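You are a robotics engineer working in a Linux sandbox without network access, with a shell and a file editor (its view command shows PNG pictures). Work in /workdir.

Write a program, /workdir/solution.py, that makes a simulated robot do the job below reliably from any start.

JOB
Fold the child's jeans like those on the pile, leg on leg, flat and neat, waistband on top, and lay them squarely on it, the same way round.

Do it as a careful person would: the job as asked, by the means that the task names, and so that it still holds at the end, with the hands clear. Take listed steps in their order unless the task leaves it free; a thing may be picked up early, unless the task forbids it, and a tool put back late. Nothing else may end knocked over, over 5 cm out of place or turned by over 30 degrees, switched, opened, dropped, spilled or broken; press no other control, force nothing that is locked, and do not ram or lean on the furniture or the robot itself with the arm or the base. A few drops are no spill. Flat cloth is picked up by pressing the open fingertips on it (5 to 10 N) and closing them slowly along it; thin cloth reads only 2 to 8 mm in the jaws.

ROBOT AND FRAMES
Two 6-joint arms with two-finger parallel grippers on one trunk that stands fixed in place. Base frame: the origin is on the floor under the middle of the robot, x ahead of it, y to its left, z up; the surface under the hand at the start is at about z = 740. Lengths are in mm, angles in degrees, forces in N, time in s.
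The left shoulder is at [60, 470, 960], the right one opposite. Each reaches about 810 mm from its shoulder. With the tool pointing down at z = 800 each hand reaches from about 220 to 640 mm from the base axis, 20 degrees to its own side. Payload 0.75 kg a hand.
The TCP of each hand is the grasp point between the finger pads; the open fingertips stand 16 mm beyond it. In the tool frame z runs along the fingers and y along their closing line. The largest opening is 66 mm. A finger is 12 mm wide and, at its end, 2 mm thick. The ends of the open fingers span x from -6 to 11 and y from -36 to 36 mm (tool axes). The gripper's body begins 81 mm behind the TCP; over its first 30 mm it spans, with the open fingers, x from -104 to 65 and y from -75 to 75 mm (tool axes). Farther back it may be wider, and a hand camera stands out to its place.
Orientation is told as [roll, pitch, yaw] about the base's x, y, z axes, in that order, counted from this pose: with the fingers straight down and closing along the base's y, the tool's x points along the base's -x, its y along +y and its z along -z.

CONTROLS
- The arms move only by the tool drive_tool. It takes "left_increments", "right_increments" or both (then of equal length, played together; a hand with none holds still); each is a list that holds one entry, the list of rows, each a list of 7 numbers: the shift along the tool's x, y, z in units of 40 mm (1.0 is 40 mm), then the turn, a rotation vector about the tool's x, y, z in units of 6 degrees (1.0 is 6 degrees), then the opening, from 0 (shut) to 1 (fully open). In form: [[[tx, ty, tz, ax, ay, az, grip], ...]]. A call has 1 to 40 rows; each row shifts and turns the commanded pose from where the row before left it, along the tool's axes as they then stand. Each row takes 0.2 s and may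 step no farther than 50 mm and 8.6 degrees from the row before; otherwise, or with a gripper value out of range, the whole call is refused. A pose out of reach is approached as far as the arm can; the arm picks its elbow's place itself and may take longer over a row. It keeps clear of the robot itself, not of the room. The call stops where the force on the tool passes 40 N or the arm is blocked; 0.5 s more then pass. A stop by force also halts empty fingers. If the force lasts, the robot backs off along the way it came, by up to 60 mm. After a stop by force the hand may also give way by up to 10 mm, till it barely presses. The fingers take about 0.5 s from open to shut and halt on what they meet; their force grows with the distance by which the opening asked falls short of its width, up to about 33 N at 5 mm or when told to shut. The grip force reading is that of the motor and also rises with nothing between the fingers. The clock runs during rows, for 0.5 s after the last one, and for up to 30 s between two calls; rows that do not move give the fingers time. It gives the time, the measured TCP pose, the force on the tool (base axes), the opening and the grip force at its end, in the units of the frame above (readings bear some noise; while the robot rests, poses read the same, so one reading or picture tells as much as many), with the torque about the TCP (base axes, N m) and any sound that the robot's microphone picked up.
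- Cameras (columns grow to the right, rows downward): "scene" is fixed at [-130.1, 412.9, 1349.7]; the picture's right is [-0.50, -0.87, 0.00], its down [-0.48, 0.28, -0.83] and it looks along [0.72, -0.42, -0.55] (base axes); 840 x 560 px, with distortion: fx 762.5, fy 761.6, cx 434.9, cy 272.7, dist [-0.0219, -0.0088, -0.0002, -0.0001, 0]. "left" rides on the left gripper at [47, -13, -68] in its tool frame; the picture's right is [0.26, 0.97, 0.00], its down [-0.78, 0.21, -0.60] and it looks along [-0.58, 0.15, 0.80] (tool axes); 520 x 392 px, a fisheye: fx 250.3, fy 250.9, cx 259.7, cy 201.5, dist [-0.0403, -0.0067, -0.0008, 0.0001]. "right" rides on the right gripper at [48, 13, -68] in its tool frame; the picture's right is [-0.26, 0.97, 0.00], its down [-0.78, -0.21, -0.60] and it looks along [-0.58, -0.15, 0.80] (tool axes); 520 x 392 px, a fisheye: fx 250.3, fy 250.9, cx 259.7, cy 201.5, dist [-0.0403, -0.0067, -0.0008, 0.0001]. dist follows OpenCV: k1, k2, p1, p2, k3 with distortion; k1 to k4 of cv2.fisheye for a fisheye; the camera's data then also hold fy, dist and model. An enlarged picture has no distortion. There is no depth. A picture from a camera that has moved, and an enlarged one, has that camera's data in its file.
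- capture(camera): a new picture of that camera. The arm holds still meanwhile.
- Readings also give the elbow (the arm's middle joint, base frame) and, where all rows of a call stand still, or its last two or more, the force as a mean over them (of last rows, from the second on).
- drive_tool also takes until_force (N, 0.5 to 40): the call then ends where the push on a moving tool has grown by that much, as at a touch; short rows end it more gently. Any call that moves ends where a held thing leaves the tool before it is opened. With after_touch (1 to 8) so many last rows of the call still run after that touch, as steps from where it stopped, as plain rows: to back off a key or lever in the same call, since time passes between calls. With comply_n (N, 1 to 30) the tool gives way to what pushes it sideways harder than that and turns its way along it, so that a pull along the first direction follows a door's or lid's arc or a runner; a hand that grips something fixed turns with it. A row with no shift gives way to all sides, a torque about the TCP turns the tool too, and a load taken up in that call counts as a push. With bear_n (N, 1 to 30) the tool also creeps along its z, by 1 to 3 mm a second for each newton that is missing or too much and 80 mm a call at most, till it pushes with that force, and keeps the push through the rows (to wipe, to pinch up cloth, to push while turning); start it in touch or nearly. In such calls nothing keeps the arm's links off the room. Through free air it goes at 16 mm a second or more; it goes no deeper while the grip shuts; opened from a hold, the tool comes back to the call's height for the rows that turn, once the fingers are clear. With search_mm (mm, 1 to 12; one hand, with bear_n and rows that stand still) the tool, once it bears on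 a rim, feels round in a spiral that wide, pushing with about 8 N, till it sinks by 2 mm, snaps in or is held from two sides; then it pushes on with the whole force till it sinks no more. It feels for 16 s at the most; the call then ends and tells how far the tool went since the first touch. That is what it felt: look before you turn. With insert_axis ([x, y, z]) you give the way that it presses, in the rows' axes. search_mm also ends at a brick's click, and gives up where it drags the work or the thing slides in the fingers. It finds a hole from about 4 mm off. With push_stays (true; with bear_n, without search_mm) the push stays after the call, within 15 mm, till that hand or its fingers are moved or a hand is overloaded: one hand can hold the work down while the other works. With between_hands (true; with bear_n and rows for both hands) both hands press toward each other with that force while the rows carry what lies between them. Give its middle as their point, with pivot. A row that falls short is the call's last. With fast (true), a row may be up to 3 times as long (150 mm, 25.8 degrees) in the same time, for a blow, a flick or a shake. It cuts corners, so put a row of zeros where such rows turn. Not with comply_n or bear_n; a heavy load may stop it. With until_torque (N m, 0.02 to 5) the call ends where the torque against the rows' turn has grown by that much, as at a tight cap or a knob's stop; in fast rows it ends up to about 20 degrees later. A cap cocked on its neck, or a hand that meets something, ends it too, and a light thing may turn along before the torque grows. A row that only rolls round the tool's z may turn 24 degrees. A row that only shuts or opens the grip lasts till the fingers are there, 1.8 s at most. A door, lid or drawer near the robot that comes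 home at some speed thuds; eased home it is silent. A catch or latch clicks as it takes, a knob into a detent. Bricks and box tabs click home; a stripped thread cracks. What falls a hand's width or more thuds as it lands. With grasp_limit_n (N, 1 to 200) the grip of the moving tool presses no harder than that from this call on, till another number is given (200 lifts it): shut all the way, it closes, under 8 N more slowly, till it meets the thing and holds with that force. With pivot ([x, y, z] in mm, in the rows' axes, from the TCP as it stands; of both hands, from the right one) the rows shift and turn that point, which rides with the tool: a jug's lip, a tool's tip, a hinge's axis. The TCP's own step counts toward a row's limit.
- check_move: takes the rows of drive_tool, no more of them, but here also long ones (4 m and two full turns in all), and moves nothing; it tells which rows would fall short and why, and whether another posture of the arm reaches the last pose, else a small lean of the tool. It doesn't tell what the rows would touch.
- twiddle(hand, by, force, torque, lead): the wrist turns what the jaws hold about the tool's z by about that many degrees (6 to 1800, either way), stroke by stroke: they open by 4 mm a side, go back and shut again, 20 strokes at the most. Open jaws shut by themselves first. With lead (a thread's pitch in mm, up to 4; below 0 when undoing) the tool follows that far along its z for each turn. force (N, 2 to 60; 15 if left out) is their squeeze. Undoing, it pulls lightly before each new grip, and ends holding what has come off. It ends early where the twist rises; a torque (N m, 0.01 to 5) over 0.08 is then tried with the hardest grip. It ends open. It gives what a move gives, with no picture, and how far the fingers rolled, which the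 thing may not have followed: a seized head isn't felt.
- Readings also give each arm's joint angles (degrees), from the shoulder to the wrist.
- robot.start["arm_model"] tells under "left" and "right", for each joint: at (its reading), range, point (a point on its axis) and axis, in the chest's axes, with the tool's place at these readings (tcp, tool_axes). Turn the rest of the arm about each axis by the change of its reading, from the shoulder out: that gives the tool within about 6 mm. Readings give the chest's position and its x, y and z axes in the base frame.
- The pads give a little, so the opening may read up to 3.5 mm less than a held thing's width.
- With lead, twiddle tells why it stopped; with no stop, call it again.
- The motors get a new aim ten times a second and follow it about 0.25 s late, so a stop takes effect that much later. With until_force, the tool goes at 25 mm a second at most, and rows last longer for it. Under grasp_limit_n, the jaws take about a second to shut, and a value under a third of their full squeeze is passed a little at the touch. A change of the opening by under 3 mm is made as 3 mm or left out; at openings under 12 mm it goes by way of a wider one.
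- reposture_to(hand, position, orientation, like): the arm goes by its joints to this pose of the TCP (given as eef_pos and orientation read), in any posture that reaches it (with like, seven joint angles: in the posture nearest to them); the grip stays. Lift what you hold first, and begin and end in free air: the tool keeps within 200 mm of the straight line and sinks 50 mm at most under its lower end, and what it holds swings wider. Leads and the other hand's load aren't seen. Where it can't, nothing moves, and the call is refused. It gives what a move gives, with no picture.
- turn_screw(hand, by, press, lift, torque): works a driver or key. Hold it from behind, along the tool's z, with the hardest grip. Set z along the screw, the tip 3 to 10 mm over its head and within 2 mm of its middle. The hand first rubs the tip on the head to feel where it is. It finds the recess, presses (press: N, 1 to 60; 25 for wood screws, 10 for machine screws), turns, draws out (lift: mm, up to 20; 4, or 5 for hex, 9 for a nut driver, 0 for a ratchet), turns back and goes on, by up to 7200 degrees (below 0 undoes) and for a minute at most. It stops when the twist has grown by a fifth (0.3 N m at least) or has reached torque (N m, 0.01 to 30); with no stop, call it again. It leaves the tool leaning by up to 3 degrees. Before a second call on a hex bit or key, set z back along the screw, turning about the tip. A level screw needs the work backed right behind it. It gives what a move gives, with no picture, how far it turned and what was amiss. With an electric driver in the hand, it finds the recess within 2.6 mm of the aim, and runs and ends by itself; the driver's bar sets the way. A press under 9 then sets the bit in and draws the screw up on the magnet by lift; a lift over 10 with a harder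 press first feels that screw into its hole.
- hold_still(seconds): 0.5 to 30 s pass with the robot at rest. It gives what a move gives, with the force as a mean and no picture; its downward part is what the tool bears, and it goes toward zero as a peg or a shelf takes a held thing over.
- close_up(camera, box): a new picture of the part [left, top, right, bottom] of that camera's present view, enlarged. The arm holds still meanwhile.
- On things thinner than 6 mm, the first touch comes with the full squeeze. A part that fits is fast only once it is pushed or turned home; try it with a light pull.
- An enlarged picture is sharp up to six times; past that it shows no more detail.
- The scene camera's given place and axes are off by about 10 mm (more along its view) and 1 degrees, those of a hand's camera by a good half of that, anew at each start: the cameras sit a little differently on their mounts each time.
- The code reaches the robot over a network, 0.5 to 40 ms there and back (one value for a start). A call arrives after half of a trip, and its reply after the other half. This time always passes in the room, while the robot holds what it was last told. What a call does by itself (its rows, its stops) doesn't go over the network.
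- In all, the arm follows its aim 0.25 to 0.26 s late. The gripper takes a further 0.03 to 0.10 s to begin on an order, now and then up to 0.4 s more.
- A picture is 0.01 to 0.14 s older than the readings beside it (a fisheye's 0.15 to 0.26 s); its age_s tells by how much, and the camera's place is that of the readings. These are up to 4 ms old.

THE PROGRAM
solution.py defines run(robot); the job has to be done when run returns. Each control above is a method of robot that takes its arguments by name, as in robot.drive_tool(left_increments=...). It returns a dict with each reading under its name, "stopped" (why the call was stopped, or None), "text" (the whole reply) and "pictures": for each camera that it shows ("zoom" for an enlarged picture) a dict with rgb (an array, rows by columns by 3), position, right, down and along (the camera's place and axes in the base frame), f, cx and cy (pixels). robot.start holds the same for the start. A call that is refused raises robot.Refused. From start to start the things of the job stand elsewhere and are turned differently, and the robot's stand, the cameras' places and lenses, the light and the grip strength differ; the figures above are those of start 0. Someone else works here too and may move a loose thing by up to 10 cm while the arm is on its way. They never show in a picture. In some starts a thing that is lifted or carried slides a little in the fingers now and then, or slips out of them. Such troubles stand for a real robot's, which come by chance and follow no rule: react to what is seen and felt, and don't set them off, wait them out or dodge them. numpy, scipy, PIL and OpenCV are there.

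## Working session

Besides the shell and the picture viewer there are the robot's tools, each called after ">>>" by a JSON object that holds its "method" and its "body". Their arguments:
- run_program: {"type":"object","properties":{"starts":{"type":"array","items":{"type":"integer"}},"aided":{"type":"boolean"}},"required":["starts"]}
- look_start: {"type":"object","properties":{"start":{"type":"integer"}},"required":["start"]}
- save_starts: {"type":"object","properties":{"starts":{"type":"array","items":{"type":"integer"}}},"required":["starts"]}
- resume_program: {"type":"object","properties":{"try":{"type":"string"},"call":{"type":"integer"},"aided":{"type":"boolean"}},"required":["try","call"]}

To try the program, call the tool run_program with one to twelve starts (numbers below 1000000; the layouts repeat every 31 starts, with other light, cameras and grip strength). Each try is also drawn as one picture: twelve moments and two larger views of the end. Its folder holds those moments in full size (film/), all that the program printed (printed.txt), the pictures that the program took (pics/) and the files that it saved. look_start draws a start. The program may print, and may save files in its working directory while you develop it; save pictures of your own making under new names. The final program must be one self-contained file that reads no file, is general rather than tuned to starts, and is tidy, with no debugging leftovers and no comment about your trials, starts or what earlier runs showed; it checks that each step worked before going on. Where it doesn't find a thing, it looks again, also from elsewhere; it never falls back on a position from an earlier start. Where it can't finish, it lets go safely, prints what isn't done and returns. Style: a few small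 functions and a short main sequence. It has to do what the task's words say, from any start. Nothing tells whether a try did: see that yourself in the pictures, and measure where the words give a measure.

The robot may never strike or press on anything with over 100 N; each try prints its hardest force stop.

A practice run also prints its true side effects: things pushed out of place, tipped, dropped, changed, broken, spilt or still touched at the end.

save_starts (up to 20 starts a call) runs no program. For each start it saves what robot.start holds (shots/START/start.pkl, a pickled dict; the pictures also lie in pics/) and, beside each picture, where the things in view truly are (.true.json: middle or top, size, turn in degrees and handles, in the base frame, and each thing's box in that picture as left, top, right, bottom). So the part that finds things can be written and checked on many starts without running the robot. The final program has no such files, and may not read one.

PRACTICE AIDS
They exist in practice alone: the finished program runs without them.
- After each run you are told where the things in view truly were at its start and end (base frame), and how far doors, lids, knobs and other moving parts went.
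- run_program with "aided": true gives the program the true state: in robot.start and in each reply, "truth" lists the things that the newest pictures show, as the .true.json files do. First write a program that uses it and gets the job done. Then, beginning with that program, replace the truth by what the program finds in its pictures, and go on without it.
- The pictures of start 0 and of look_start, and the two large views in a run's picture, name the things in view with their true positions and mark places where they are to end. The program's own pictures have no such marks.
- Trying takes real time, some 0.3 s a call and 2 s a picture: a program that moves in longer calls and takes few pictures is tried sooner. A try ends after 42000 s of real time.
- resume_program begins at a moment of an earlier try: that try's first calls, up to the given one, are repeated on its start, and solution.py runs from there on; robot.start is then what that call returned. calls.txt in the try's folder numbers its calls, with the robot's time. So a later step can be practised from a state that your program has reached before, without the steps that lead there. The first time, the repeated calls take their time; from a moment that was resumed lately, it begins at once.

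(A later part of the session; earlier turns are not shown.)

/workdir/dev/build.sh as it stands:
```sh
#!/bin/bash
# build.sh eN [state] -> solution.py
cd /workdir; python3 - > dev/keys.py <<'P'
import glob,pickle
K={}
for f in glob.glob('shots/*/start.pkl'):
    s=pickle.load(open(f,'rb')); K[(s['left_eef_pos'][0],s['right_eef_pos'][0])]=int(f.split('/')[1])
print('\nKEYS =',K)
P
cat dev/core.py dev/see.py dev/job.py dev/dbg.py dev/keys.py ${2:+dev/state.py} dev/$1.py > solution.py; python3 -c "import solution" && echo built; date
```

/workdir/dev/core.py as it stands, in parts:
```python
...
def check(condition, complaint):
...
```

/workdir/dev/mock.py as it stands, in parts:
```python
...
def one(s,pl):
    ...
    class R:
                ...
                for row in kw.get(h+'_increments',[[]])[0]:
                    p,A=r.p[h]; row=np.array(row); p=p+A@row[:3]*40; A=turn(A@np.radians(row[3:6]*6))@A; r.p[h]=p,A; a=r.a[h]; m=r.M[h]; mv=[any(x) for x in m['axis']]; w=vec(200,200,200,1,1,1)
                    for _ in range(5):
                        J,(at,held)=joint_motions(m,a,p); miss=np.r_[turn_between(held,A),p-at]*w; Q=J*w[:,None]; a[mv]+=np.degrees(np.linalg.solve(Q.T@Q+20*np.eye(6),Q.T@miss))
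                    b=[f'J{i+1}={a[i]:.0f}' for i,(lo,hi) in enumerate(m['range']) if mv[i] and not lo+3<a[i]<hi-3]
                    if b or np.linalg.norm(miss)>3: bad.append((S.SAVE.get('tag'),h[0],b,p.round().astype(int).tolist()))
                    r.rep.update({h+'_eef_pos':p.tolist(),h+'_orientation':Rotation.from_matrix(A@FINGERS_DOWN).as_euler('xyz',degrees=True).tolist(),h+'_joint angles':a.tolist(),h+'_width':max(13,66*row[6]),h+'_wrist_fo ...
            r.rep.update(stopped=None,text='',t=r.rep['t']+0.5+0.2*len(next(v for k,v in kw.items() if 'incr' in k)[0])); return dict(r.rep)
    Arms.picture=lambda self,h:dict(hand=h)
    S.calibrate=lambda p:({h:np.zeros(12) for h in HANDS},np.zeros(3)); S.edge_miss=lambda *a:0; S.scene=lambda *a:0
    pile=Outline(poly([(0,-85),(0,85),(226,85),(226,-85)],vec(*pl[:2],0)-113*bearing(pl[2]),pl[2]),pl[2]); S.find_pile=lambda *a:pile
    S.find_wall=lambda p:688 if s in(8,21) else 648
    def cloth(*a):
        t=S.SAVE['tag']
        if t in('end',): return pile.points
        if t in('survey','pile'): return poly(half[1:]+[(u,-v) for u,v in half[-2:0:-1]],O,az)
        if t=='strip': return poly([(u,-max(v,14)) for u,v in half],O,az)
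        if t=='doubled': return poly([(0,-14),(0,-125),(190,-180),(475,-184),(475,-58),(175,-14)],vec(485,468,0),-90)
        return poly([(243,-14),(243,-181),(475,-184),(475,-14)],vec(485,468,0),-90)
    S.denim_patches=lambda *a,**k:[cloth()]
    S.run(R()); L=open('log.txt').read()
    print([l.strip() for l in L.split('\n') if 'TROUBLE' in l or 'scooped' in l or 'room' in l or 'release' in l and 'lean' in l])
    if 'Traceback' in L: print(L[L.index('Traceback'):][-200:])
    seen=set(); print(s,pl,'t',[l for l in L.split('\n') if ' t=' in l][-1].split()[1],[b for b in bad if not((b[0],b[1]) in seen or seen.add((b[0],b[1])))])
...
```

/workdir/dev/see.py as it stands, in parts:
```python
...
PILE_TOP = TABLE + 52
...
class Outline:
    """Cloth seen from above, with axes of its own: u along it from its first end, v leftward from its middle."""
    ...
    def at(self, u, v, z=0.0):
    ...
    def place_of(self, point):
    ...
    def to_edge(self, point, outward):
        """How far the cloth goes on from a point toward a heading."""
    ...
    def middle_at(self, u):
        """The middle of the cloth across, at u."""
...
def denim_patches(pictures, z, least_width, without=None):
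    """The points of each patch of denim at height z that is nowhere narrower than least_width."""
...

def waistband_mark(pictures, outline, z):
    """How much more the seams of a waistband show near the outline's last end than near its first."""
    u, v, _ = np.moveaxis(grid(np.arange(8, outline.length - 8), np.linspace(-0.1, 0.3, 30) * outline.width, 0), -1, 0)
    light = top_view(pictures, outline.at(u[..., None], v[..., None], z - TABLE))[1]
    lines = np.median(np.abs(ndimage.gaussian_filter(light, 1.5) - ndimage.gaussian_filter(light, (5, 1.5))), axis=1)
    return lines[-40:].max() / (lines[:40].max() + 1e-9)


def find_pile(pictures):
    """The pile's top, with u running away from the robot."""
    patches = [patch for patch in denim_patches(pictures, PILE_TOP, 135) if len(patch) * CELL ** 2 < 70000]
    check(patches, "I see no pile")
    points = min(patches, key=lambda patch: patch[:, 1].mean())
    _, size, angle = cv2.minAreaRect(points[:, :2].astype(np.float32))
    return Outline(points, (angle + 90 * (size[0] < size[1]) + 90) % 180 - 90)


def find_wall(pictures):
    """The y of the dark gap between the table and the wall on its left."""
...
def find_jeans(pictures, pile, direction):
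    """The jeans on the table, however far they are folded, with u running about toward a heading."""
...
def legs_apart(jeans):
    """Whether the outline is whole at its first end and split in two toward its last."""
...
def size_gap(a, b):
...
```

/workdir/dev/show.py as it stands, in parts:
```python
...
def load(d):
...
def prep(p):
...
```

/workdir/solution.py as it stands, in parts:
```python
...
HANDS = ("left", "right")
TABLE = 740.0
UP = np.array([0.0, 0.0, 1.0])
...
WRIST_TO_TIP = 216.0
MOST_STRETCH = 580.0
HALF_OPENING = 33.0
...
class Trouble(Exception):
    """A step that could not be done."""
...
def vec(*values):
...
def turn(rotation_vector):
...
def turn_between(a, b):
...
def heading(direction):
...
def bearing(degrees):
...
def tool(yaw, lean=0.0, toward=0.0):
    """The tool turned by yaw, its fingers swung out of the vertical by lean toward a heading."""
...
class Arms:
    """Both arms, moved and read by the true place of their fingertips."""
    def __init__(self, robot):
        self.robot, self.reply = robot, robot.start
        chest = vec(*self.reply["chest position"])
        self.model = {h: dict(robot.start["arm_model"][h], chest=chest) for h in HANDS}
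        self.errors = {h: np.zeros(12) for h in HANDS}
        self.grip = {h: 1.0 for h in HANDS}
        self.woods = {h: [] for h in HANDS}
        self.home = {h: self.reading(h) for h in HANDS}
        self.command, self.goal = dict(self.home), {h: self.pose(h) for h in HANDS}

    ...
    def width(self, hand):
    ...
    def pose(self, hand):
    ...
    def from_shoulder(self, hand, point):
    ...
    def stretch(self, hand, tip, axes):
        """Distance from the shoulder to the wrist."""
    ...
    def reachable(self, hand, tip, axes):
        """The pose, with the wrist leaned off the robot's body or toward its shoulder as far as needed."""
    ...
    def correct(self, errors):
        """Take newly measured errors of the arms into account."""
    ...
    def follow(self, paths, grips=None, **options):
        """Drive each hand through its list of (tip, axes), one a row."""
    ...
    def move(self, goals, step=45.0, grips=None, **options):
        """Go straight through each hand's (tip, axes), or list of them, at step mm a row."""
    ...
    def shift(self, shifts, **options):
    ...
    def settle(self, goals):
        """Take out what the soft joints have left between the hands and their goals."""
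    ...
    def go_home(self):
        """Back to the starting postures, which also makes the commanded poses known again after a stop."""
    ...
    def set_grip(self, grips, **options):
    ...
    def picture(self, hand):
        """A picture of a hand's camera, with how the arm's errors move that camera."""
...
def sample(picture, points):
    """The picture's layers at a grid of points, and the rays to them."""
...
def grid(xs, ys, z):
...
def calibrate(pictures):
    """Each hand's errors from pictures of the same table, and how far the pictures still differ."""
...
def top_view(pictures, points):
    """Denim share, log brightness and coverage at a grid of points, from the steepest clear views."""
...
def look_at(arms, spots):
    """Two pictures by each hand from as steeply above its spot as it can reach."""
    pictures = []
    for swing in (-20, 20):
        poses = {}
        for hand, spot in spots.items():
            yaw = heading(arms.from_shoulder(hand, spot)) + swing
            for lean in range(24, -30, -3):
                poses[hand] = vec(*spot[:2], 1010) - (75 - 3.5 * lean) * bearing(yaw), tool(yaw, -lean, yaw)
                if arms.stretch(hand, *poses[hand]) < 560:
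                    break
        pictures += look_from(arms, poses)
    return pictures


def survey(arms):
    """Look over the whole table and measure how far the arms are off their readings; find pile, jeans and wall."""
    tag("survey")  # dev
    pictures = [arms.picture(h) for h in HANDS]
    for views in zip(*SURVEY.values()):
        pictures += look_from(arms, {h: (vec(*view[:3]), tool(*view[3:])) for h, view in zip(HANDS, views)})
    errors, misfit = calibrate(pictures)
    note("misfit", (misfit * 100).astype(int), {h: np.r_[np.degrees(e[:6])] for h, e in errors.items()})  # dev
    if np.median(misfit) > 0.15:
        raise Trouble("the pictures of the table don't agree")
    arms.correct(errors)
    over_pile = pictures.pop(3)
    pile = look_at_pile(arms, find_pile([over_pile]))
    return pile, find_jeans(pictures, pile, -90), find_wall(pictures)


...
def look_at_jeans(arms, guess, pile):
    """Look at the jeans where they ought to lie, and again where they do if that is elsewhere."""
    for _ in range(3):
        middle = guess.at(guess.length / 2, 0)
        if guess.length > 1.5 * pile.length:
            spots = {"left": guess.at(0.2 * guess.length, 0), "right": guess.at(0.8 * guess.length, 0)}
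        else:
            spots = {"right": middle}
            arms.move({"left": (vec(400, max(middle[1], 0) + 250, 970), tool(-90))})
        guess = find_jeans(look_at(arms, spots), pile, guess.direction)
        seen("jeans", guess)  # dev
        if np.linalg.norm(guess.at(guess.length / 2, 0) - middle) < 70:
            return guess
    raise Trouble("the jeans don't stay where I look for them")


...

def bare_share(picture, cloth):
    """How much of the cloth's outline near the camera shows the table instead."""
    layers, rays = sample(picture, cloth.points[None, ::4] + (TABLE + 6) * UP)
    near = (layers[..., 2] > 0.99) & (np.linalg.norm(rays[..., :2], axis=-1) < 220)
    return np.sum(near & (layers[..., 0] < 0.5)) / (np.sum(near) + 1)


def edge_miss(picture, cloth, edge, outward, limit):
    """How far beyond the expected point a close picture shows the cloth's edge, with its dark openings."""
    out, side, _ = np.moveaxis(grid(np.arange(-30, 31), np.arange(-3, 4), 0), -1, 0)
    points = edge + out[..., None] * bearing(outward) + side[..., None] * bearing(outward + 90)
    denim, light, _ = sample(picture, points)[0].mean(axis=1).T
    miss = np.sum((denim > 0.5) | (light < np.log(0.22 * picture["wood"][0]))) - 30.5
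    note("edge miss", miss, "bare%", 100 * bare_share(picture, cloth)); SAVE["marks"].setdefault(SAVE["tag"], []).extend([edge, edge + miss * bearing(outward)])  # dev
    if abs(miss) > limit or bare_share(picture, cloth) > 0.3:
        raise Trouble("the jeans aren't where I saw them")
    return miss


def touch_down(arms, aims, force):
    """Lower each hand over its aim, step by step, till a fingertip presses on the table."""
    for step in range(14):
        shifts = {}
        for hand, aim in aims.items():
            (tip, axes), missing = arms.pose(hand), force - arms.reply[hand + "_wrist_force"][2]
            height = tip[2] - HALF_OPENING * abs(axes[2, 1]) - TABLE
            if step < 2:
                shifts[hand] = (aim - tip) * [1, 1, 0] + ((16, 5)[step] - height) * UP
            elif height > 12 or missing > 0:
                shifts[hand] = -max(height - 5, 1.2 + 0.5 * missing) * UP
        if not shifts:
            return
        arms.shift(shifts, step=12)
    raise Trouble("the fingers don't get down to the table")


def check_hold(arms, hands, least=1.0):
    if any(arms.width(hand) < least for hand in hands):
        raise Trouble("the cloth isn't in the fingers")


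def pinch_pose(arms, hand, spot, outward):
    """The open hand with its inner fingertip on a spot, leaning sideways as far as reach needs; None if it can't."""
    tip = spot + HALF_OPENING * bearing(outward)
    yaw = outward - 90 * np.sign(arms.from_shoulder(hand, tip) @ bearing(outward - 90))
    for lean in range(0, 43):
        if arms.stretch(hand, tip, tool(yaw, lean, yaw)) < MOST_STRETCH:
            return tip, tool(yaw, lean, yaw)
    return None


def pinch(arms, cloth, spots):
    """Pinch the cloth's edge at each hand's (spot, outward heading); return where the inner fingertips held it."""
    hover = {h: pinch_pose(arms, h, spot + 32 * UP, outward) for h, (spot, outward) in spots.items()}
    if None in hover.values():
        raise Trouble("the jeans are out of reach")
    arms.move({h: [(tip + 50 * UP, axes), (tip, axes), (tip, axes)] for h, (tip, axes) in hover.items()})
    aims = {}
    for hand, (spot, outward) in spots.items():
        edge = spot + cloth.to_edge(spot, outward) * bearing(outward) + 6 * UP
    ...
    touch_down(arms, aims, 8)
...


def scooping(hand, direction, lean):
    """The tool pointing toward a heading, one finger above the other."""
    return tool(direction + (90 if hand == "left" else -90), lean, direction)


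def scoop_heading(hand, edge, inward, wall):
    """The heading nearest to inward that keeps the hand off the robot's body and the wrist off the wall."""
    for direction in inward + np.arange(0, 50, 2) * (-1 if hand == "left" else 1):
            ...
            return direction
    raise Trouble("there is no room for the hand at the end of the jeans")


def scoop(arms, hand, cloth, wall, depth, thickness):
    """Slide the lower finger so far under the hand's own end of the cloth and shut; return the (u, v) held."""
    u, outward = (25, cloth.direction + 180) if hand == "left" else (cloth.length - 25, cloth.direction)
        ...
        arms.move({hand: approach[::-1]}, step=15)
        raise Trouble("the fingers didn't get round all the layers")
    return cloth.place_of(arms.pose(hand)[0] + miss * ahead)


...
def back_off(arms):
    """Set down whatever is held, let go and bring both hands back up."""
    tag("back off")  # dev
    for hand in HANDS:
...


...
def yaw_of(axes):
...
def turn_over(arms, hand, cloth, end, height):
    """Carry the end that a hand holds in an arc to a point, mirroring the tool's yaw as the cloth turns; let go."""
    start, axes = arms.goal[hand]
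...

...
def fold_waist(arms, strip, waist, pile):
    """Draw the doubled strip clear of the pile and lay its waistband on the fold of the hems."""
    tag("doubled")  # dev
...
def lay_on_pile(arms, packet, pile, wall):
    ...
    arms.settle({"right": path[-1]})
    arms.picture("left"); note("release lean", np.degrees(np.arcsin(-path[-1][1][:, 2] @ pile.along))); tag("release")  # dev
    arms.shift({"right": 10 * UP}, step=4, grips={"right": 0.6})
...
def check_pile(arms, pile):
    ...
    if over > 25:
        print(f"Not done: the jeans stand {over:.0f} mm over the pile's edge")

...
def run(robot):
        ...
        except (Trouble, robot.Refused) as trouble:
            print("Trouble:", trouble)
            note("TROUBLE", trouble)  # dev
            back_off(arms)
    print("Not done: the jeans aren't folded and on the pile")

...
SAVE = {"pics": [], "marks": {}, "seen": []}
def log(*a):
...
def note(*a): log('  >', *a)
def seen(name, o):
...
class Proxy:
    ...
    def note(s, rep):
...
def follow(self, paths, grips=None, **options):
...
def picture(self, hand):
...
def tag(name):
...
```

```bash
cd /workdir/dev; cat > job.py <<'E'


# ---------------------------------------------------------------- looking

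# Fingertip place, yaw and lean of the views from which the cameras are checked against each other.
SURVEY = {"left": [(400, 330, 1020, 0, -25), (380, 200, 1020, 0, -30), (340, 300, 900, -50, 0),
                   (500, 400, 900, -90, 0), (540, 250, 870, 60, 0), (520, 330, 850, 0, 15)],
          "right": [(400, -385, 1030, 0, -25), (320, -120, 975, 0, -15), (330, -150, 900, 50, 0),
                    (480, -230, 900, 90, 0), (470, -120, 900, -60, 0), (540, -150, 870, 0, 20)]}


def look_from(arms, poses):
    arms.move({h: [pose, pose] for h, pose in poses.items()})
    return [arms.picture(h) for h in poses]


def look_at(arms, spots):
    """Two pictures by each hand from as steeply above its spot as it can reach."""
    pictures = []
    for swing in (-20, 20):
        poses = {}
        for hand, spot in spots.items():
            yaw = heading(arms.from_shoulder(hand, spot)) + swing
            for lean in range(24, -30, -3):
                poses[hand] = vec(*spot[:2], 1010) - (75 - 3.5 * lean) * bearing(yaw), tool(yaw, -lean, yaw)
                if arms.stretch(hand, *poses[hand]) < 560:
                    break
        pictures += look_from(arms, poses)
    return pictures


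def survey(arms, aside):
    """Look over the whole table and measure how far the arms are off their readings; find pile, jeans and wall."""
    tag("survey")  # dev
    pictures = [arms.picture(h) for h in HANDS]
    for views in zip(*SURVEY.values()):
        pictures += look_from(arms, {h: arms.reachable(h, vec(x, y + aside, z), tool(yaw + aside / 3, lean))
                                     for h, (x, y, z, yaw, lean) in zip(HANDS, views)})
    errors, misfit = calibrate(pictures)
    note("misfit", (misfit * 100).astype(int), {h: np.r_[np.degrees(e[:6])] for h, e in errors.items()})  # dev
    check(np.median(misfit) < 0.15, "the pictures of the table don't agree")
    arms.correct(errors)
    pile = look_at_pile(arms, find_pile(pictures))
    beside_pile = [picture for picture in pictures if picture["position"][1] > pile.middle()[1] + 80]
    return pile, find_jeans(beside_pile, pile, -90), find_wall(pictures)


def look_at_pile(arms, guess):
    """The pile from above, with u running toward its waistband."""
    tag("pile")  # dev
    pictures = look_at(arms, {"right": guess.middle()})
    pile = find_pile(pictures)
    seen("pile", pile)  # dev
    return Outline(pile.points, pile.direction - 180) if waistband_mark(pictures, pile) < 0.4 else pile


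def look_at_jeans(arms, guess, pile):
    """Look at the jeans where they ought to lie, and again where they do if that is elsewhere."""
    for _ in range(3):
        middle = guess.middle()
        if guess.length > 1.5 * pile.length:
            spots = {"left": guess.at(0.2 * guess.length, 0), "right": guess.at(0.8 * guess.length, 0)}
        else:
            spots = {"right": middle}
            arms.move({"left": (vec(400, max(middle[1], 0) + 250, 970), tool(-90))})
        guess = find_jeans(look_at(arms, spots), pile, guess.direction)
        seen("jeans", guess)  # dev
        if np.linalg.norm(guess.middle() - middle) < 70:
            return guess
    raise Trouble("the jeans don't stay where I look for them")


def look_at_free_end(arms, strip, pile):
    """The strip whose waist the left hand holds, placed by where the right hand sees its other end."""
    found = find_jeans(look_at(arms, {"right": strip.at(strip.length - 95, 0)}), pile, strip.direction)
    placed = strip.placed(found.at(found.length - strip.length, (strip.width - found.width) / 2), found.direction)
    seen("end of strip", found); note("moved by", *strip.place_of(placed.origin), "turn", placed.direction - strip.direction)  # dev
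    check(abs(strip.place_of(placed.origin)[0]) < 60, "the strip isn't as long as it should be")
    return placed


def follow_pile(arms, pile):
    """The pile as the left hand sees it now, in case it has been moved."""
    with suppress(Trouble):
        now = find_pile([arms.picture("left")])
        now.direction += 180 * round((pile.direction - now.direction) / 180)
        note("pile from left", *pile.place_of(now.middle() + pile.origin - pile.middle()), "turn", now.direction - pile.direction, "gap", size_gap(now, pile))  # dev
        moved = np.linalg.norm(now.middle() - pile.middle()) > 25 or abs(now.direction - pile.direction) > 10
        if moved and size_gap(now, pile) < 25:
            return pile.placed(now.middle() - pile.length / 2 * bearing(now.direction), now.direction)
    return pile


# ---------------------------------------------------------------- gripping

SCOOP_LEAN = 59  # any steeper and the lower fingertip jams on the table


def edge_miss(picture, cloth, edge, outward, limit):
    """How far beyond the expected point a close picture shows the cloth's edge, with its dark openings."""
    out, side, _ = np.moveaxis(grid(np.arange(-30, 31), np.arange(-3, 4), 0), -1, 0)
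    points = edge + out[..., None] * bearing(outward) + side[..., None] * bearing(outward + 90)
    denim, light, _ = sample(picture, points)[0].mean(axis=1).T
    miss = np.sum((denim > 0.5) | (light < np.log(0.22 * picture["wood"][0]))) - 30.5
    note("edge miss", miss, "bare%", 100 * bare_share(picture, cloth)); SAVE["marks"].setdefault(SAVE["tag"], []).extend([edge, edge + miss * bearing(outward)])  # dev
    check(abs(miss) < limit and bare_share(picture, cloth) < 0.2, "the jeans aren't where I saw them")
    return miss


def touch_down(arms, aims, force):
    """Lower each hand over its aim, step by step, till a fingertip presses on the table."""
    for step in range(14):
        shifts = {}
        for hand, aim in aims.items():
            (tip, axes), missing = arms.pose(hand), force - arms.reply[hand + "_wrist_force"][2]
            height = tip[2] - HALF_OPENING * abs(axes[2, 1]) - TABLE
            if step < 2:
                shifts[hand] = (aim - tip) * [1, 1, 0] + ((16, 5)[step] - height) * UP
            elif height > 12 or missing > 0:
                shifts[hand] = -max(height - 5, 1.2 + 0.5 * missing) * UP
        if not shifts:
            return
        arms.shift(shifts, step=12)
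    raise Trouble("the fingers don't get down to the table")


def check_hold(arms, hands, thickness=1.0):
    check(all(arms.width(hand) > thickness for hand in hands), "the cloth isn't in the fingers")


def pinch_pose(arms, hand, spot, outward):
    """The open hand with its inner fingertip on a spot, leaning sideways as far as reach needs; None if it can't."""
    tip = spot + HALF_OPENING * bearing(outward)
    yaw = outward - 90 * np.sign(arms.from_shoulder(hand, tip) @ bearing(outward - 90))
    for lean in range(0, 43):
        if arms.stretch(hand, tip, tool(yaw, lean, yaw)) < MOST_STRETCH:
            return tip, tool(yaw, lean, yaw)
    return None


def pinch(arms, cloth, spots):
    """Pinch the cloth's edge at each hand's (spot, outward heading); return where the inner fingertips held it."""
    hover = {h: pinch_pose(arms, h, spot + 32 * UP, outward) for h, (spot, outward) in spots.items()}
    check(all(hover.values()), "the jeans are out of reach")
    arms.move({h: [(tip + 50 * UP, axes), (tip, axes), (tip, axes)] for h, (tip, axes) in hover.items()})
    aims = {}
    for hand, (spot, outward) in spots.items():
        edge = spot + cloth.to_edge(spot, outward) * bearing(outward) + 6 * UP
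        aims[hand] = hover[hand][0] + edge_miss(arms.picture(hand), cloth, edge, outward, 13) * bearing(outward)
    touch_down(arms, aims, 8)
    held = {h: arms.pose(h)[0] - HALF_OPENING * bearing(outward) for h, (_, outward) in spots.items()}
    paths = {h: [(arms.goal[h][0] - inward * bearing(outward), arms.goal[h][1]) for inward in np.linspace(12, 45, 11)]
             for h, (_, outward) in spots.items()}
    arms.follow(paths, {h: 0.0 for h in spots}, grasp_limit_n=25)
    [arms.picture(h) for h in spots]  # dev
    check_hold(arms, spots)
    return held


def scooping(hand, direction, lean):
    """The tool pointing toward a heading, one finger above the other."""
    return tool(direction + (90 if hand == "left" else -90), lean, direction)


def scoop_heading(hand, edge, inward, wall):
    """The heading nearest to inward that keeps the hand off the robot's body and the wrist off the wall."""
    for direction in inward + np.arange(0, 50, 2) * (-1 if hand == "left" else 1):
        axes = scooping(hand, direction, SCOOP_LEAN)
        wrist, camera = edge - WRIST_TO_TIP * axes[:, 2], edge + axes @ vec(65, 0, -100)
        if min(wrist[0] - 55, camera[0]) > 190 and wrist[1] < wall - 25:
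            return direction
    raise Trouble("there is no room for the hand at the end of the jeans")


def scoop(arms, hand, cloth, wall, depth, thickness):
    """Slide the lower finger so far under the hand's own end of the cloth and shut; return the (u, v) held."""
    u, outward = (25, cloth.direction + 180) if hand == "left" else (cloth.length - 25, cloth.direction)
    inside = cloth.at(u, cloth.middle_at(u)) - 35 * bearing(outward)
    edge = inside + cloth.to_edge(inside, outward) * bearing(outward)
    direction = scoop_heading(hand, edge, outward + 180, wall)
    axes, ahead = scooping(hand, direction, SCOOP_LEAN), bearing(direction)
    sideways = (ahead @ cloth.across) * cloth.across
    edge -= (depth + SIDE_AIM) * sideways
    above = HALF_OPENING * axes[:, 1] * np.sign(axes[2, 1])
    ready = edge - 14 * ahead + above + 22 * UP
    approach = [(ready + 90 * UP, scooping(hand, direction, 35)), (ready + 40 * UP, axes), (ready, axes), (ready, axes)]
    arms.move({hand: approach})
    miss = edge_miss(arms.picture(hand), cloth, edge - 22 * cloth.across + 2 * UP, direction + 180, 27)
    touch_down(arms, {hand: edge - (miss + 8) * ahead + above}, 6)
    tip = arms.goal[hand][0] + 0.3 * (arms.reply[hand + "_wrist_force"][2] - 4) * UP
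    gap = (edge + above - arms.pose(hand)[0]) @ ahead - miss + 8
    arms.move({hand: [(tip + gap * ahead, axes), (tip + (gap + depth) * ahead + 3 * UP, axes)]}, step=7)
    arms.set_grip({hand: 0.0}, grasp_limit_n=33)
    arms.picture(hand); note(hand, "scooped", *cloth.place_of(arms.pose(hand)[0] + miss * ahead), "swerve", direction - outward - 180, "w", arms.width(hand))  # dev
    if arms.width(hand) < thickness:
        arms.set_grip({hand: 1.0})
        arms.move({hand: approach[::-1]}, step=15)
        raise Trouble("the fingers didn't get round all the layers")
    return cloth.place_of(arms.pose(hand)[0] + miss * ahead - 25 * sideways)


def let_go(arms, hands):
    arms.set_grip({h: 1.0 for h in hands})
    arms.move({h: arms.reachable(h, arms.goal[h][0] + 90 * UP, arms.goal[h][1]) for h in hands}, step=30)


def back_off(arms, hands):
    """Set down whatever these hands hold, let go and bring them back up."""
    tag("back off")  # dev
    for hand in hands:
        with suppress(Trouble, arms.robot.Refused):
            if arms.grip[hand] < 1 < arms.width(hand):
                arms.shift({hand: (TABLE + 25 - arms.pose(hand)[0][2]) * UP}, step=15, until_force=15)
    with suppress(Trouble, arms.robot.Refused):
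        let_go(arms, hands)
    for hand in hands:
        with suppress(arms.robot.Refused):
            arms.go_home(hand)


# ---------------------------------------------------------------- folding

HEM_ROOM = 165  # what the right hand needs between the hems and the pile
LANE_Y, WAIST_Y = 375, 470  # where the waist lies for the second and the third fold
BEND = 26  # the length of cloth that the fold at the waist takes up
SIDE_AIM, END_DEPTH = 25, 18  # dev
WAIST_GAP, WAIST_IN, HEM_OUT = -2, -1, 9  # dev
HIP_END, CORNER_END = (-4, 16), (2, -6)  # dev


def pinch_far_leg(arms, jeans):
    """Pinch the far leg at its hip and its hem's corner; return the points held and the slants of the pinches."""
    across = jeans.direction + 90
    hip = jeans.at(85, jeans.to_edge(jeans.at(85, 0), across) - 25)
    corner = jeans.points[np.argmax(jeans.points @ bearing(across - 45))] - 29 * bearing(across - 45) + TABLE * UP
    spots, slants = {}, {}
    for hand, spot, choices in (("left", hip, range(18, 70, 5)), ("right", corner, range(-45, -75, -5))):
        slants[hand] = next((s for s in choices if pinch_pose(arms, hand, spot + 32 * UP, across + s)), choices[0])
        spots[hand] = spot, across + slants[hand]
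    return pinch(arms, jeans, spots), slants


def fold_leg_on_leg(arms, jeans):
    """Turn the far leg over onto the near one; return where the strip ought to lie."""
    tag("pinch1")  # dev
    held, slants = pinch_far_leg(arms, jeans)
    tag("fold1")  # dev
    paths = {h: [] for h in HANDS}
    for hand in HANDS:
        (u, v), axes = jeans.place_of(held[hand]), arms.goal[hand][1]
        upright = turn_between(axes, tool(yaw_of(axes)))
        note(hand, "held", u, v, "slant", slants[hand], "lean", np.degrees(np.linalg.norm(upright)))  # dev
        for share in np.arange(1, 17) / 16:
            side, rise = np.cos(np.pi * share), np.sin(np.pi * share)
            if hand == "left":
                tip = jeans.at(u + 8 * rise + HIP_END[0] * share, v * side + HIP_END[1] * share, 0.92 * v * rise + 6 + 19 * share ** 2)
            else:
                height = np.interp(side, [-1, -0.45, 0, 0.55, 0.9, 1], [20, 70, 120, 100, 45, 6])
                tip = jeans.at(u - 8 * rise + CORNER_END[0] * share, v * side + CORNER_END[1] * share, height)
            swing = np.radians(-2 * slants[hand]) * np.clip((share - 0.15) / 0.65, 0, 1)
            paths[hand].append(arms.reachable(hand, tip, turn(swing * UP) @ turn(0.45 * share * upright) @ axes))
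    arms.follow(paths)
    arms.settle({h: path[-1] for h, path in paths.items()})
    [arms.picture(h) for h in HANDS]  # dev
    check_hold(arms, HANDS)
    let_go(arms, HANDS)
    tag("strip")  # dev
    return jeans.placed(jeans.at(0, -jeans.width / 4), jeans.direction)


def turn_over(arms, hand, cloth, end, height):
    """Carry the end that a hand holds in an arc to a point, mirroring the tool's yaw as the cloth turns; let go."""
    start, axes = arms.goal[hand]
    swing = turn_between(axes, tool(2 * (cloth.direction + 90) - yaw_of(axes)))
    path = []
    for share in np.linspace(0, 1, int(np.linalg.norm(end - start) / 21))[1:]:
        tip = start + (end - start) * (1 - np.cos(np.pi * share)) / 2 + height * np.sin(np.pi * share) * UP
        path.append(arms.reachable(hand, tip, turn(swing * min(1, 1.3 * share)) @ axes))
    arms.follow({hand: path})
    arms.settle({hand: path[-1]})
    arms.picture(hand)  # dev
    check_hold(arms, [hand])
    let_go(arms, [hand])


def draw_by_waist(arms, strip, waist, distance):
    """Draw the strip so far to the left, in line with its middle so that it doesn't turn."""
    tip, axes = arms.goal["left"]
    line, upright = strip.at(*waist) - strip.at(290, -10), tool(yaw_of(axes))
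    pull = line * distance / line[1]
    arms.move({"left": [(tip + 3 * UP, upright), (tip + 3 * UP + pull, upright)]}, step=20)
    check_hold(arms, ["left"])
    return strip.placed(strip.origin + pull, strip.direction)


def take_hems(arms, strip, pile, wall):
    """Scoop up the hems while the left hand keeps the waist; return the strip as it lies and the (u, v) held."""
    for tries_left in (2, 1, 0):
        try:
            tag("hem")  # dev
            strip = look_at_free_end(arms, strip, pile)
            return strip, scoop(arms, "right", strip, wall, END_DEPTH, 2.5)
        except Trouble as trouble:
            check(tries_left, trouble)
            note("HEM TROUBLE", trouble)  # dev
            back_off(arms, ["right"])


def fold_hems(arms, strip, waist, pile, wall):
    """Stretch the strip out in front of the robot and fold its hems over the knees; return the doubled strip."""
    u, v = strip.place_of(pile.points)
    room = np.min(u[np.abs(v - strip.middle_at(strip.length - 25)) < 125], initial=np.inf) - strip.length
    draw = min(max(HEM_ROOM - room, 5), wall - 65 - arms.goal["left"][0][1])
    note("room", room, "draw", draw)  # dev
    strip, (u, v) = take_hems(arms, draw_by_waist(arms, strip, waist, draw), pile, wall)
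    tag("fold2")  # dev
    lane = strip.placed(vec(np.clip(strip.middle()[0], 360, 395), LANE_Y, 0), -90)
    square = turn(np.radians(lane.direction - strip.direction) * UP)
    tip, raised = arms.goal["right"][0], tool(yaw_of(arms.goal["right"][1]), 25, strip.direction + 180)
    arms.move({"left": [arms.goal["left"], (lane.at(*waist, 30), square @ arms.goal["left"][1])],
               "right": [(tip + 65 * UP - 10 * strip.along, raised), (lane.at(u - 20, v, 95), square @ raised)]}, step=25)
    check_hold(arms, HANDS)
    lane.length = 2 * pile.length + BEND
    turn_over(arms, "right", lane, lane.at(2 * lane.length - u, v - HEM_OUT, 26), 55)
    return lane


def fold_waist(arms, strip, waist, pile):
    """Draw the doubled strip clear of the pile and lay its waistband on the fold of the hems."""
    tag("doubled")  # dev
    u, v = waist
    strip = draw_by_waist(arms, strip, waist, max(WAIST_Y - u - arms.goal["left"][0][1], 0))
    strip = look_at_free_end(arms, strip, pile)
    arms.move({"right": (vec(400, -230, 1000), tool(20))})
    tag("fold3")  # dev
    turn_over(arms, "left", strip, strip.at(strip.length - u - WAIST_GAP, v + WAIST_IN, 38), 135)
    tag("packet")  # dev
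    return pile.placed(strip.at(strip.length - pile.length, 0), strip.direction)


def fold_in_thirds(arms, strip, pile, wall):
    """Fold the hems over the knees, unless that is done, and the waist over both; return where that ought to lie."""
    tag("waist")  # dev
    waist = scoop(arms, "left", strip, wall, END_DEPTH, 3.0)
    if strip.length > 2.45 * pile.length:
        strip = fold_hems(arms, strip, waist, pile, wall)
    return fold_waist(arms, strip, waist, pile)


# ---------------------------------------------------------------- laying it on the pile

WATCHING = vec(400, -70, 1050), tool(-85, 42, -85)  # from here the left hand sees the pile


def lift_packet(arms, packet, pile, wall):
    """Take the packet by its waistband end and let it hang in front of the pile; return the (u, v) held."""
    tag("scoop")  # dev
    u, v = scoop(arms, "right", packet, wall, 36, 10)
    tag("carry")  # dev
    tip, inward, high = arms.pose("right")[0], packet.direction + 180, PILE_TOP + u + 30
    before_pile = vec(min(pile.origin[0], 290), pile.origin[1], high)
    way = [(tip + 50 * UP + 20 * packet.along, scooping("right", inward, 50)),
           (tip + 140 * UP + 80 * packet.along, scooping("right", inward, 30)),
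           (tip * [1, 1, 0] + 170 * packet.along + high * UP, scooping("right", inward + 30, 0)),
           (before_pile, scooping("right", max(pile.direction, 0) + 180, 0))]
    arms.move({"right": [arms.reachable("right", *pose) for pose in way],
               "left": [(vec(400, 120, 1000), tool(-65, 5, -80))] * 3 + [WATCHING]}, step=28)
    check_hold(arms, ["right"], 8)
    return u, v


def lay_on_pile(arms, packet, pile, u, v):
    """Set the lower end of the packet, held at (u, v), on the pile's first edge and lay it down along the pile."""
    tag("lay")  # dev
    top, near, back = PILE_TOP - TABLE, (pile.length - packet.length) / 2 + 6, pile.direction + 180
    last_axes = arms.reachable("right", pile.at(near + u, v, top + 28), scooping("right", back, 45))[1]
    reach = u - np.interp(-last_axes[:, 2] @ pile.along, [0, 0.5], [17, 6])  # an upright hand takes up more cloth
    path = [arms.reachable("right", pile.at(near + reach * np.sin(angle), v, top + 28 + (u - 38) * np.cos(angle)),
                           scooping("right", back, np.degrees(angle) / 2)) for angle in np.linspace(0, np.pi / 2, 15)]
    arms.move({"right": [(path[0][0] + 40 * UP, path[0][1])] * 2 + path[:1]}, step=20)
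    arms.picture("left")  # dev
    arms.follow({"right": path[1:]})
    arms.settle({"right": path[-1]})
    arms.picture("left"); note("release lean", np.degrees(np.arcsin(-path[-1][1][:, 2] @ pile.along))); tag("release")  # dev
    check_hold(arms, ["right"], 8)
    arms.shift({"right": 10 * UP}, step=4, grips={"right": 0.6})
    tip = arms.goal["right"][0]
    arms.move({"right": [arms.reachable("right", tip + 45 * pile.along + 30 * UP, scooping("right", back, 25)),
                         arms.reachable("right", tip + 65 * pile.along + 100 * UP, scooping("right", back, 10))]}, step=15)
    arms.set_grip({"right": 1.0})


def overhang(arms, pile):
    """Look how far the jeans on the pile stand over its edges."""
    tag("end")  # dev
    patches = denim_patches(look_at(arms, {"right": pile.middle()}), PILE_TOP + 33, 100)
    check(patches, "I don't see the jeans on the pile")
    u, v = pile.place_of(min(patches, key=lambda patch: patch[:, 1].mean()))
    seen("end", Outline(min(patches, key=lambda patch: patch[:, 1].mean()), pile.direction)); note("over", -np.percentile(u, 1), np.percentile(u, 99) - pile.length, np.percentile(np.abs(v), 98) - pile.width / 2); tag("side"); arms.picture("left")  # dev
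    return max(-np.percentile(u, 1), np.percentile(u, 99) - pile.length, np.percentile(np.abs(v), 98) - pile.width / 2)


# ---------------------------------------------------------------- the job

def fold_and_stack(arms, aside):
    """Look how far the jeans are folded and do the rest; return how far they stand over the pile's edges."""
    pile, jeans, wall = survey(arms, aside)
    seen("jeans", jeans); note("wall", wall); SAVE["wall"] = wall  # dev
    if legs_apart(jeans):
        jeans = fold_leg_on_leg(arms, jeans)
    jeans = look_at_jeans(arms, jeans, pile)
    check(jeans.width < 1.3 * pile.width, "the jeans don't lie leg on leg")
    if jeans.length > 1.5 * pile.length:
        jeans = look_at_jeans(arms, fold_in_thirds(arms, jeans, pile, wall), pile)
    check(size_gap(jeans, pile) < 50, "the folded jeans aren't the size of those on the pile")
    pile = look_at_pile(arms, pile)
    held = lift_packet(arms, jeans, pile, wall)
    pile = follow_pile(arms, pile)
    lay_on_pile(arms, jeans, pile, *held)
    return overhang(arms, pile)


def run(robot):
    arms = Arms(robot)
    for aside in (0, 25, -25, 12, -12)[:ROUNDS]:
        try:
            over = fold_and_stack(arms, aside)
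            print("Done" if over < 25 else f"Not done: the jeans stand {over:.0f} mm over the pile's edge")
            return
        except (Trouble, robot.Refused) as trouble:
            print("Trouble:", trouble)
            note("TROUBLE", trouble)  # dev
            back_off(arms, HANDS)
    print("Not done: the jeans aren't folded and on the pile")


ROUNDS = 3  # dev
E
python3 - <<'E'
s=open('/workdir/dev/see.py').read()
def rep(a,b):
    global s
    assert s.count(a)==1,(a,s.count(a)); s=s.replace(a,b)
a=s.index('def waistband_mark'); b=s.index('def find_pile')
s=s[:a]+'''def waistband_mark(pictures, pile):
    """How much more the seams of a waistband show near the pile's last end than near its first."""
    u, v, z = np.split(grid(np.arange(8, pile.length - 8), np.linspace(-0.1, 0.3, 30) * pile.width, PILE_TOP), 3, -1)
    light = top_view(pictures, pile.at(u, v, z - TABLE))[1]
    lines = np.median(np.abs(ndimage.gaussian_filter(light, 1.5) - ndimage.gaussian_filter(light, (5, 1.5))), axis=1)
    return lines[-40:].max() / (lines[:40].max() + 1e-9)


'''+s[b:]
s+='''

def bare_share(picture, cloth):
    """How much of the cloth's outline near the camera shows the table instead."""
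    layers, rays = sample(picture, cloth.points[None, ::4] + (TABLE + 6) * UP)
    near = (layers[..., 2] > 0.99) & (np.linalg.norm(rays[..., :2], axis=-1) < 220)
    return np.sum(near & (layers[..., 0] < 0.5)) / (np.sum(near) + 1)
'''
open('/workdir/dev/see.py','w').write(s)
E
tail -25 see.py; ./build.sh e0; cat > t9.py <<'E'
from show import *
import solution as J
for d in sorted([d for r in sys.argv[1].split(',') for d in glob.glob(f'/workdir/runs/{r}_*')],key=lambda d:int(d.split('start')[-1])):
    S=load(d); ps=[prep(p) for p in S['pics'] if p['tag']=='survey'][:14]; pp=[prep(p) for p in S['pics'] if p['tag']=='pile'][:2]
    pile=J.find_pile(pp or ps); sel=[p for p in ps if p['position'][1]>pile.middle()[1]+80]; o=J.find_jeans(sel,pile,-90)
    K=np.array(ps[-1]['truth']['small jeans']['own_corners'])*[1,1,0]; c=(K[2]+K[3])/2; az=heading((K[0]+K[1])/2-c)
    print(d.split('start')[-1].rjust(4),len(sel),'pile %.0f mark %.1f'%(pile.direction,J.waistband_mark(pp or ps,pile)),'jeans',(o.origin-c)[:2].round(),'%.1f L %.0f W %.0f'%(o.direction-az,o.length,o.width),J.legs_apart(o))
E
python3 t9.py 020,021
```

```text
        return max(patches, key=len)

    rough = Outline(points_at(12), direction)
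    if rough.width > 1.5 * pile.width:
        return Outline(points_at(6), rough.direction)
    if rough.length > 1.5 * pile.length:
        return Outline(rough.points, rough.direction, guide=0, skip=0.4)
    return Outline(points_at(22), rough.direction)


def legs_apart(jeans):
    """Whether the outline is whole at its first end and split in two toward its last."""
    u, v = jeans.place_of(jeans.points)
    return jeans.width > 280 and np.mean(u[np.abs(v) < 15]) < 0.3 * jeans.length


def size_gap(a, b):
    return max(abs(a.length - b.length), abs(a.width - b.width))


def bare_share(picture, cloth):
    """How much of the cloth's outline near the camera shows the table instead."""
    layers, rays = sample(picture, cloth.points[None, ::4] + (TABLE + 6) * UP)
    near = (layers[..., 2] > 0.99) & (np.linalg.norm(rays[..., :2], axis=-1) < 220)
    return np.sum(near & (layers[..., 0] < 0.5)) / (np.sum(near) + 1)
built
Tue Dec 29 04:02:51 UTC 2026
   0 13 pile 0 mark 12.5 jeans [-3.  3.] 0.4 L 643 W 366 True
   1 13 pile -25 mark 1.5 jeans [-2.  5.] 0.6 L 646 W 368 True
   3 12 pile 4 mark 14.6 jeans [-7.  0.] 0.6 L 644 W 366 True
   4 12 pile 28 mark 3.7 jeans [ 2. -9.] -0.4 L 643 W 366 True
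   7 13 pile 28 mark 12.1 jeans [-6. -1.] 0.2 L 643 W 366 True
   8 12 pile 11 mark 9.0 jeans [  6. -10.] -0.7 L 647 W 368 True
   9 13 pile -22 mark 11.0 jeans [ 4. -1.] 0.1 L 645 W 364 True
  11 13 pile -1 mark 13.9 jeans [-8.  0.] 0.3 L 643 W 364 True
  12 13 pile 22 mark 13.5 jeans [-3.  1.] 0.0 L 642 W 366 True
  13 13 pile 6 mark 3.6 jeans [-5.  2.] 0.3 L 644 W 367 True
  14 13 pile -27 mark 12.1 jeans [-8.  2.] 0.7 L 642 W 366 True
  15 13 pile -9 mark 4.5 jeans [-3. 11.] 1.0 L 647 W 368 True
  20 12 pile 13 mark 13.6 jeans [-5.  3.] 0.4 L 644 W 367 True
  21 13 pile 7 mark 12.5 jeans [-4. -2.] 0.2 L 640 W 365 True
  26 12 pile 18 mark 12.4 jeans [-5.  4.] 0.7 L 647 W 365 True
  27 13 pile 11 mark 13.7 jeans [-8.  2.] 0.5 L 642 W 365 True
```

```bash
cd /workdir/dev; python3 - <<'E'
s=open('job.py').read()
a='''    arms.move({"right": [(path[0][0] + 40 * UP, path[0][1])] * 2 + path[:1]}, step=20)
'''
assert a in s
s=s.replace(a,'''    arms.move({"right": (path[0][0] + 40 * UP, path[0][1])}, step=25)
    arms.move({"right": path[0]}, step=20)
''')
open('job.py','w').write(s)
s=open('mock.py').read()
s=s.replace("S.find_wall=","S.waistband_mark=lambda *a:5; S.follow_pile=lambda a,p:p; S.look_at_free_end=lambda a,st,p:(S.look_at(a,{'right':st.at(st.length-95,0)}),st)[1]\n    S.find_wall=").replace("Arms.picture=lambda self,h:dict(hand=h)","Arms.picture=lambda self,h:dict(hand=h,position=np.zeros(3))")
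s=s.replace("S.run(R())","import io,contextlib\n    with contextlib.redirect_stdout(io.StringIO()): S.run(R())\n    pass")
open('mock.py','w').write(s)
E
cat > e2.py <<'E'
INJECT = None
VAR = {2: dict(INJECT='hem'), 5: dict(INJECT='doubled'), 6: dict(INJECT='packet'), 10: dict(INJECT='pile'), 16: dict(INJECT='jeans')}
def once(name):
    global INJECT
    if INJECT == name:
        INJECT = None; log('INJECTED', name); return True
_scoop, _end, _lift, _far, _follow_pile = scoop, look_at_free_end, lift_packet, fold_leg_on_leg, follow_pile
def scoop(arms, hand, cloth, wall, depth, thickness):
    if SAVE['tag'] == 'hem' and once('hem'): thickness = 20
    if SAVE['tag'] == 'scoop' and once('packet'): thickness = 30
    return _scoop(arms, hand, cloth, wall, depth, thickness)
def look_at_free_end(arms, strip, pile):
    r = _end(arms, strip, pile); check(not (SAVE['tag'] == 'doubled' and once('doubled')), 'injected'); return r
def fold_leg_on_leg(arms, jeans):
    return _far(arms, jeans.placed(jeans.origin + vec(5, -45, 0), jeans.direction) if once('jeans') else jeans)
def follow_pile(arms, pile):
    return _follow_pile(arms, pile.placed(pile.origin + vec(-20, 55, 0), pile.direction - 14) if once('pile') else pile)
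E
./build.sh e2; python3 mock.py 2>&1 | cut -c1-250 | grep -v "^\['> left" | grep -v "\[\]$"
```

```text
built
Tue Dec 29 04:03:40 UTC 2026
20 (458, -351, 12) t t=127.8 [('pinch1', 'r', ['J2=68'], [696, -164, 759])]
14 (496, -405, -28) t t=126.6 [('pinch1', 'r', ['J2=68'], [705, -187, 759])]
15 (557, -367, -10) t t=126.2 [('pinch1', 'l', ['J2=68'], [727, 345, 759])]
```

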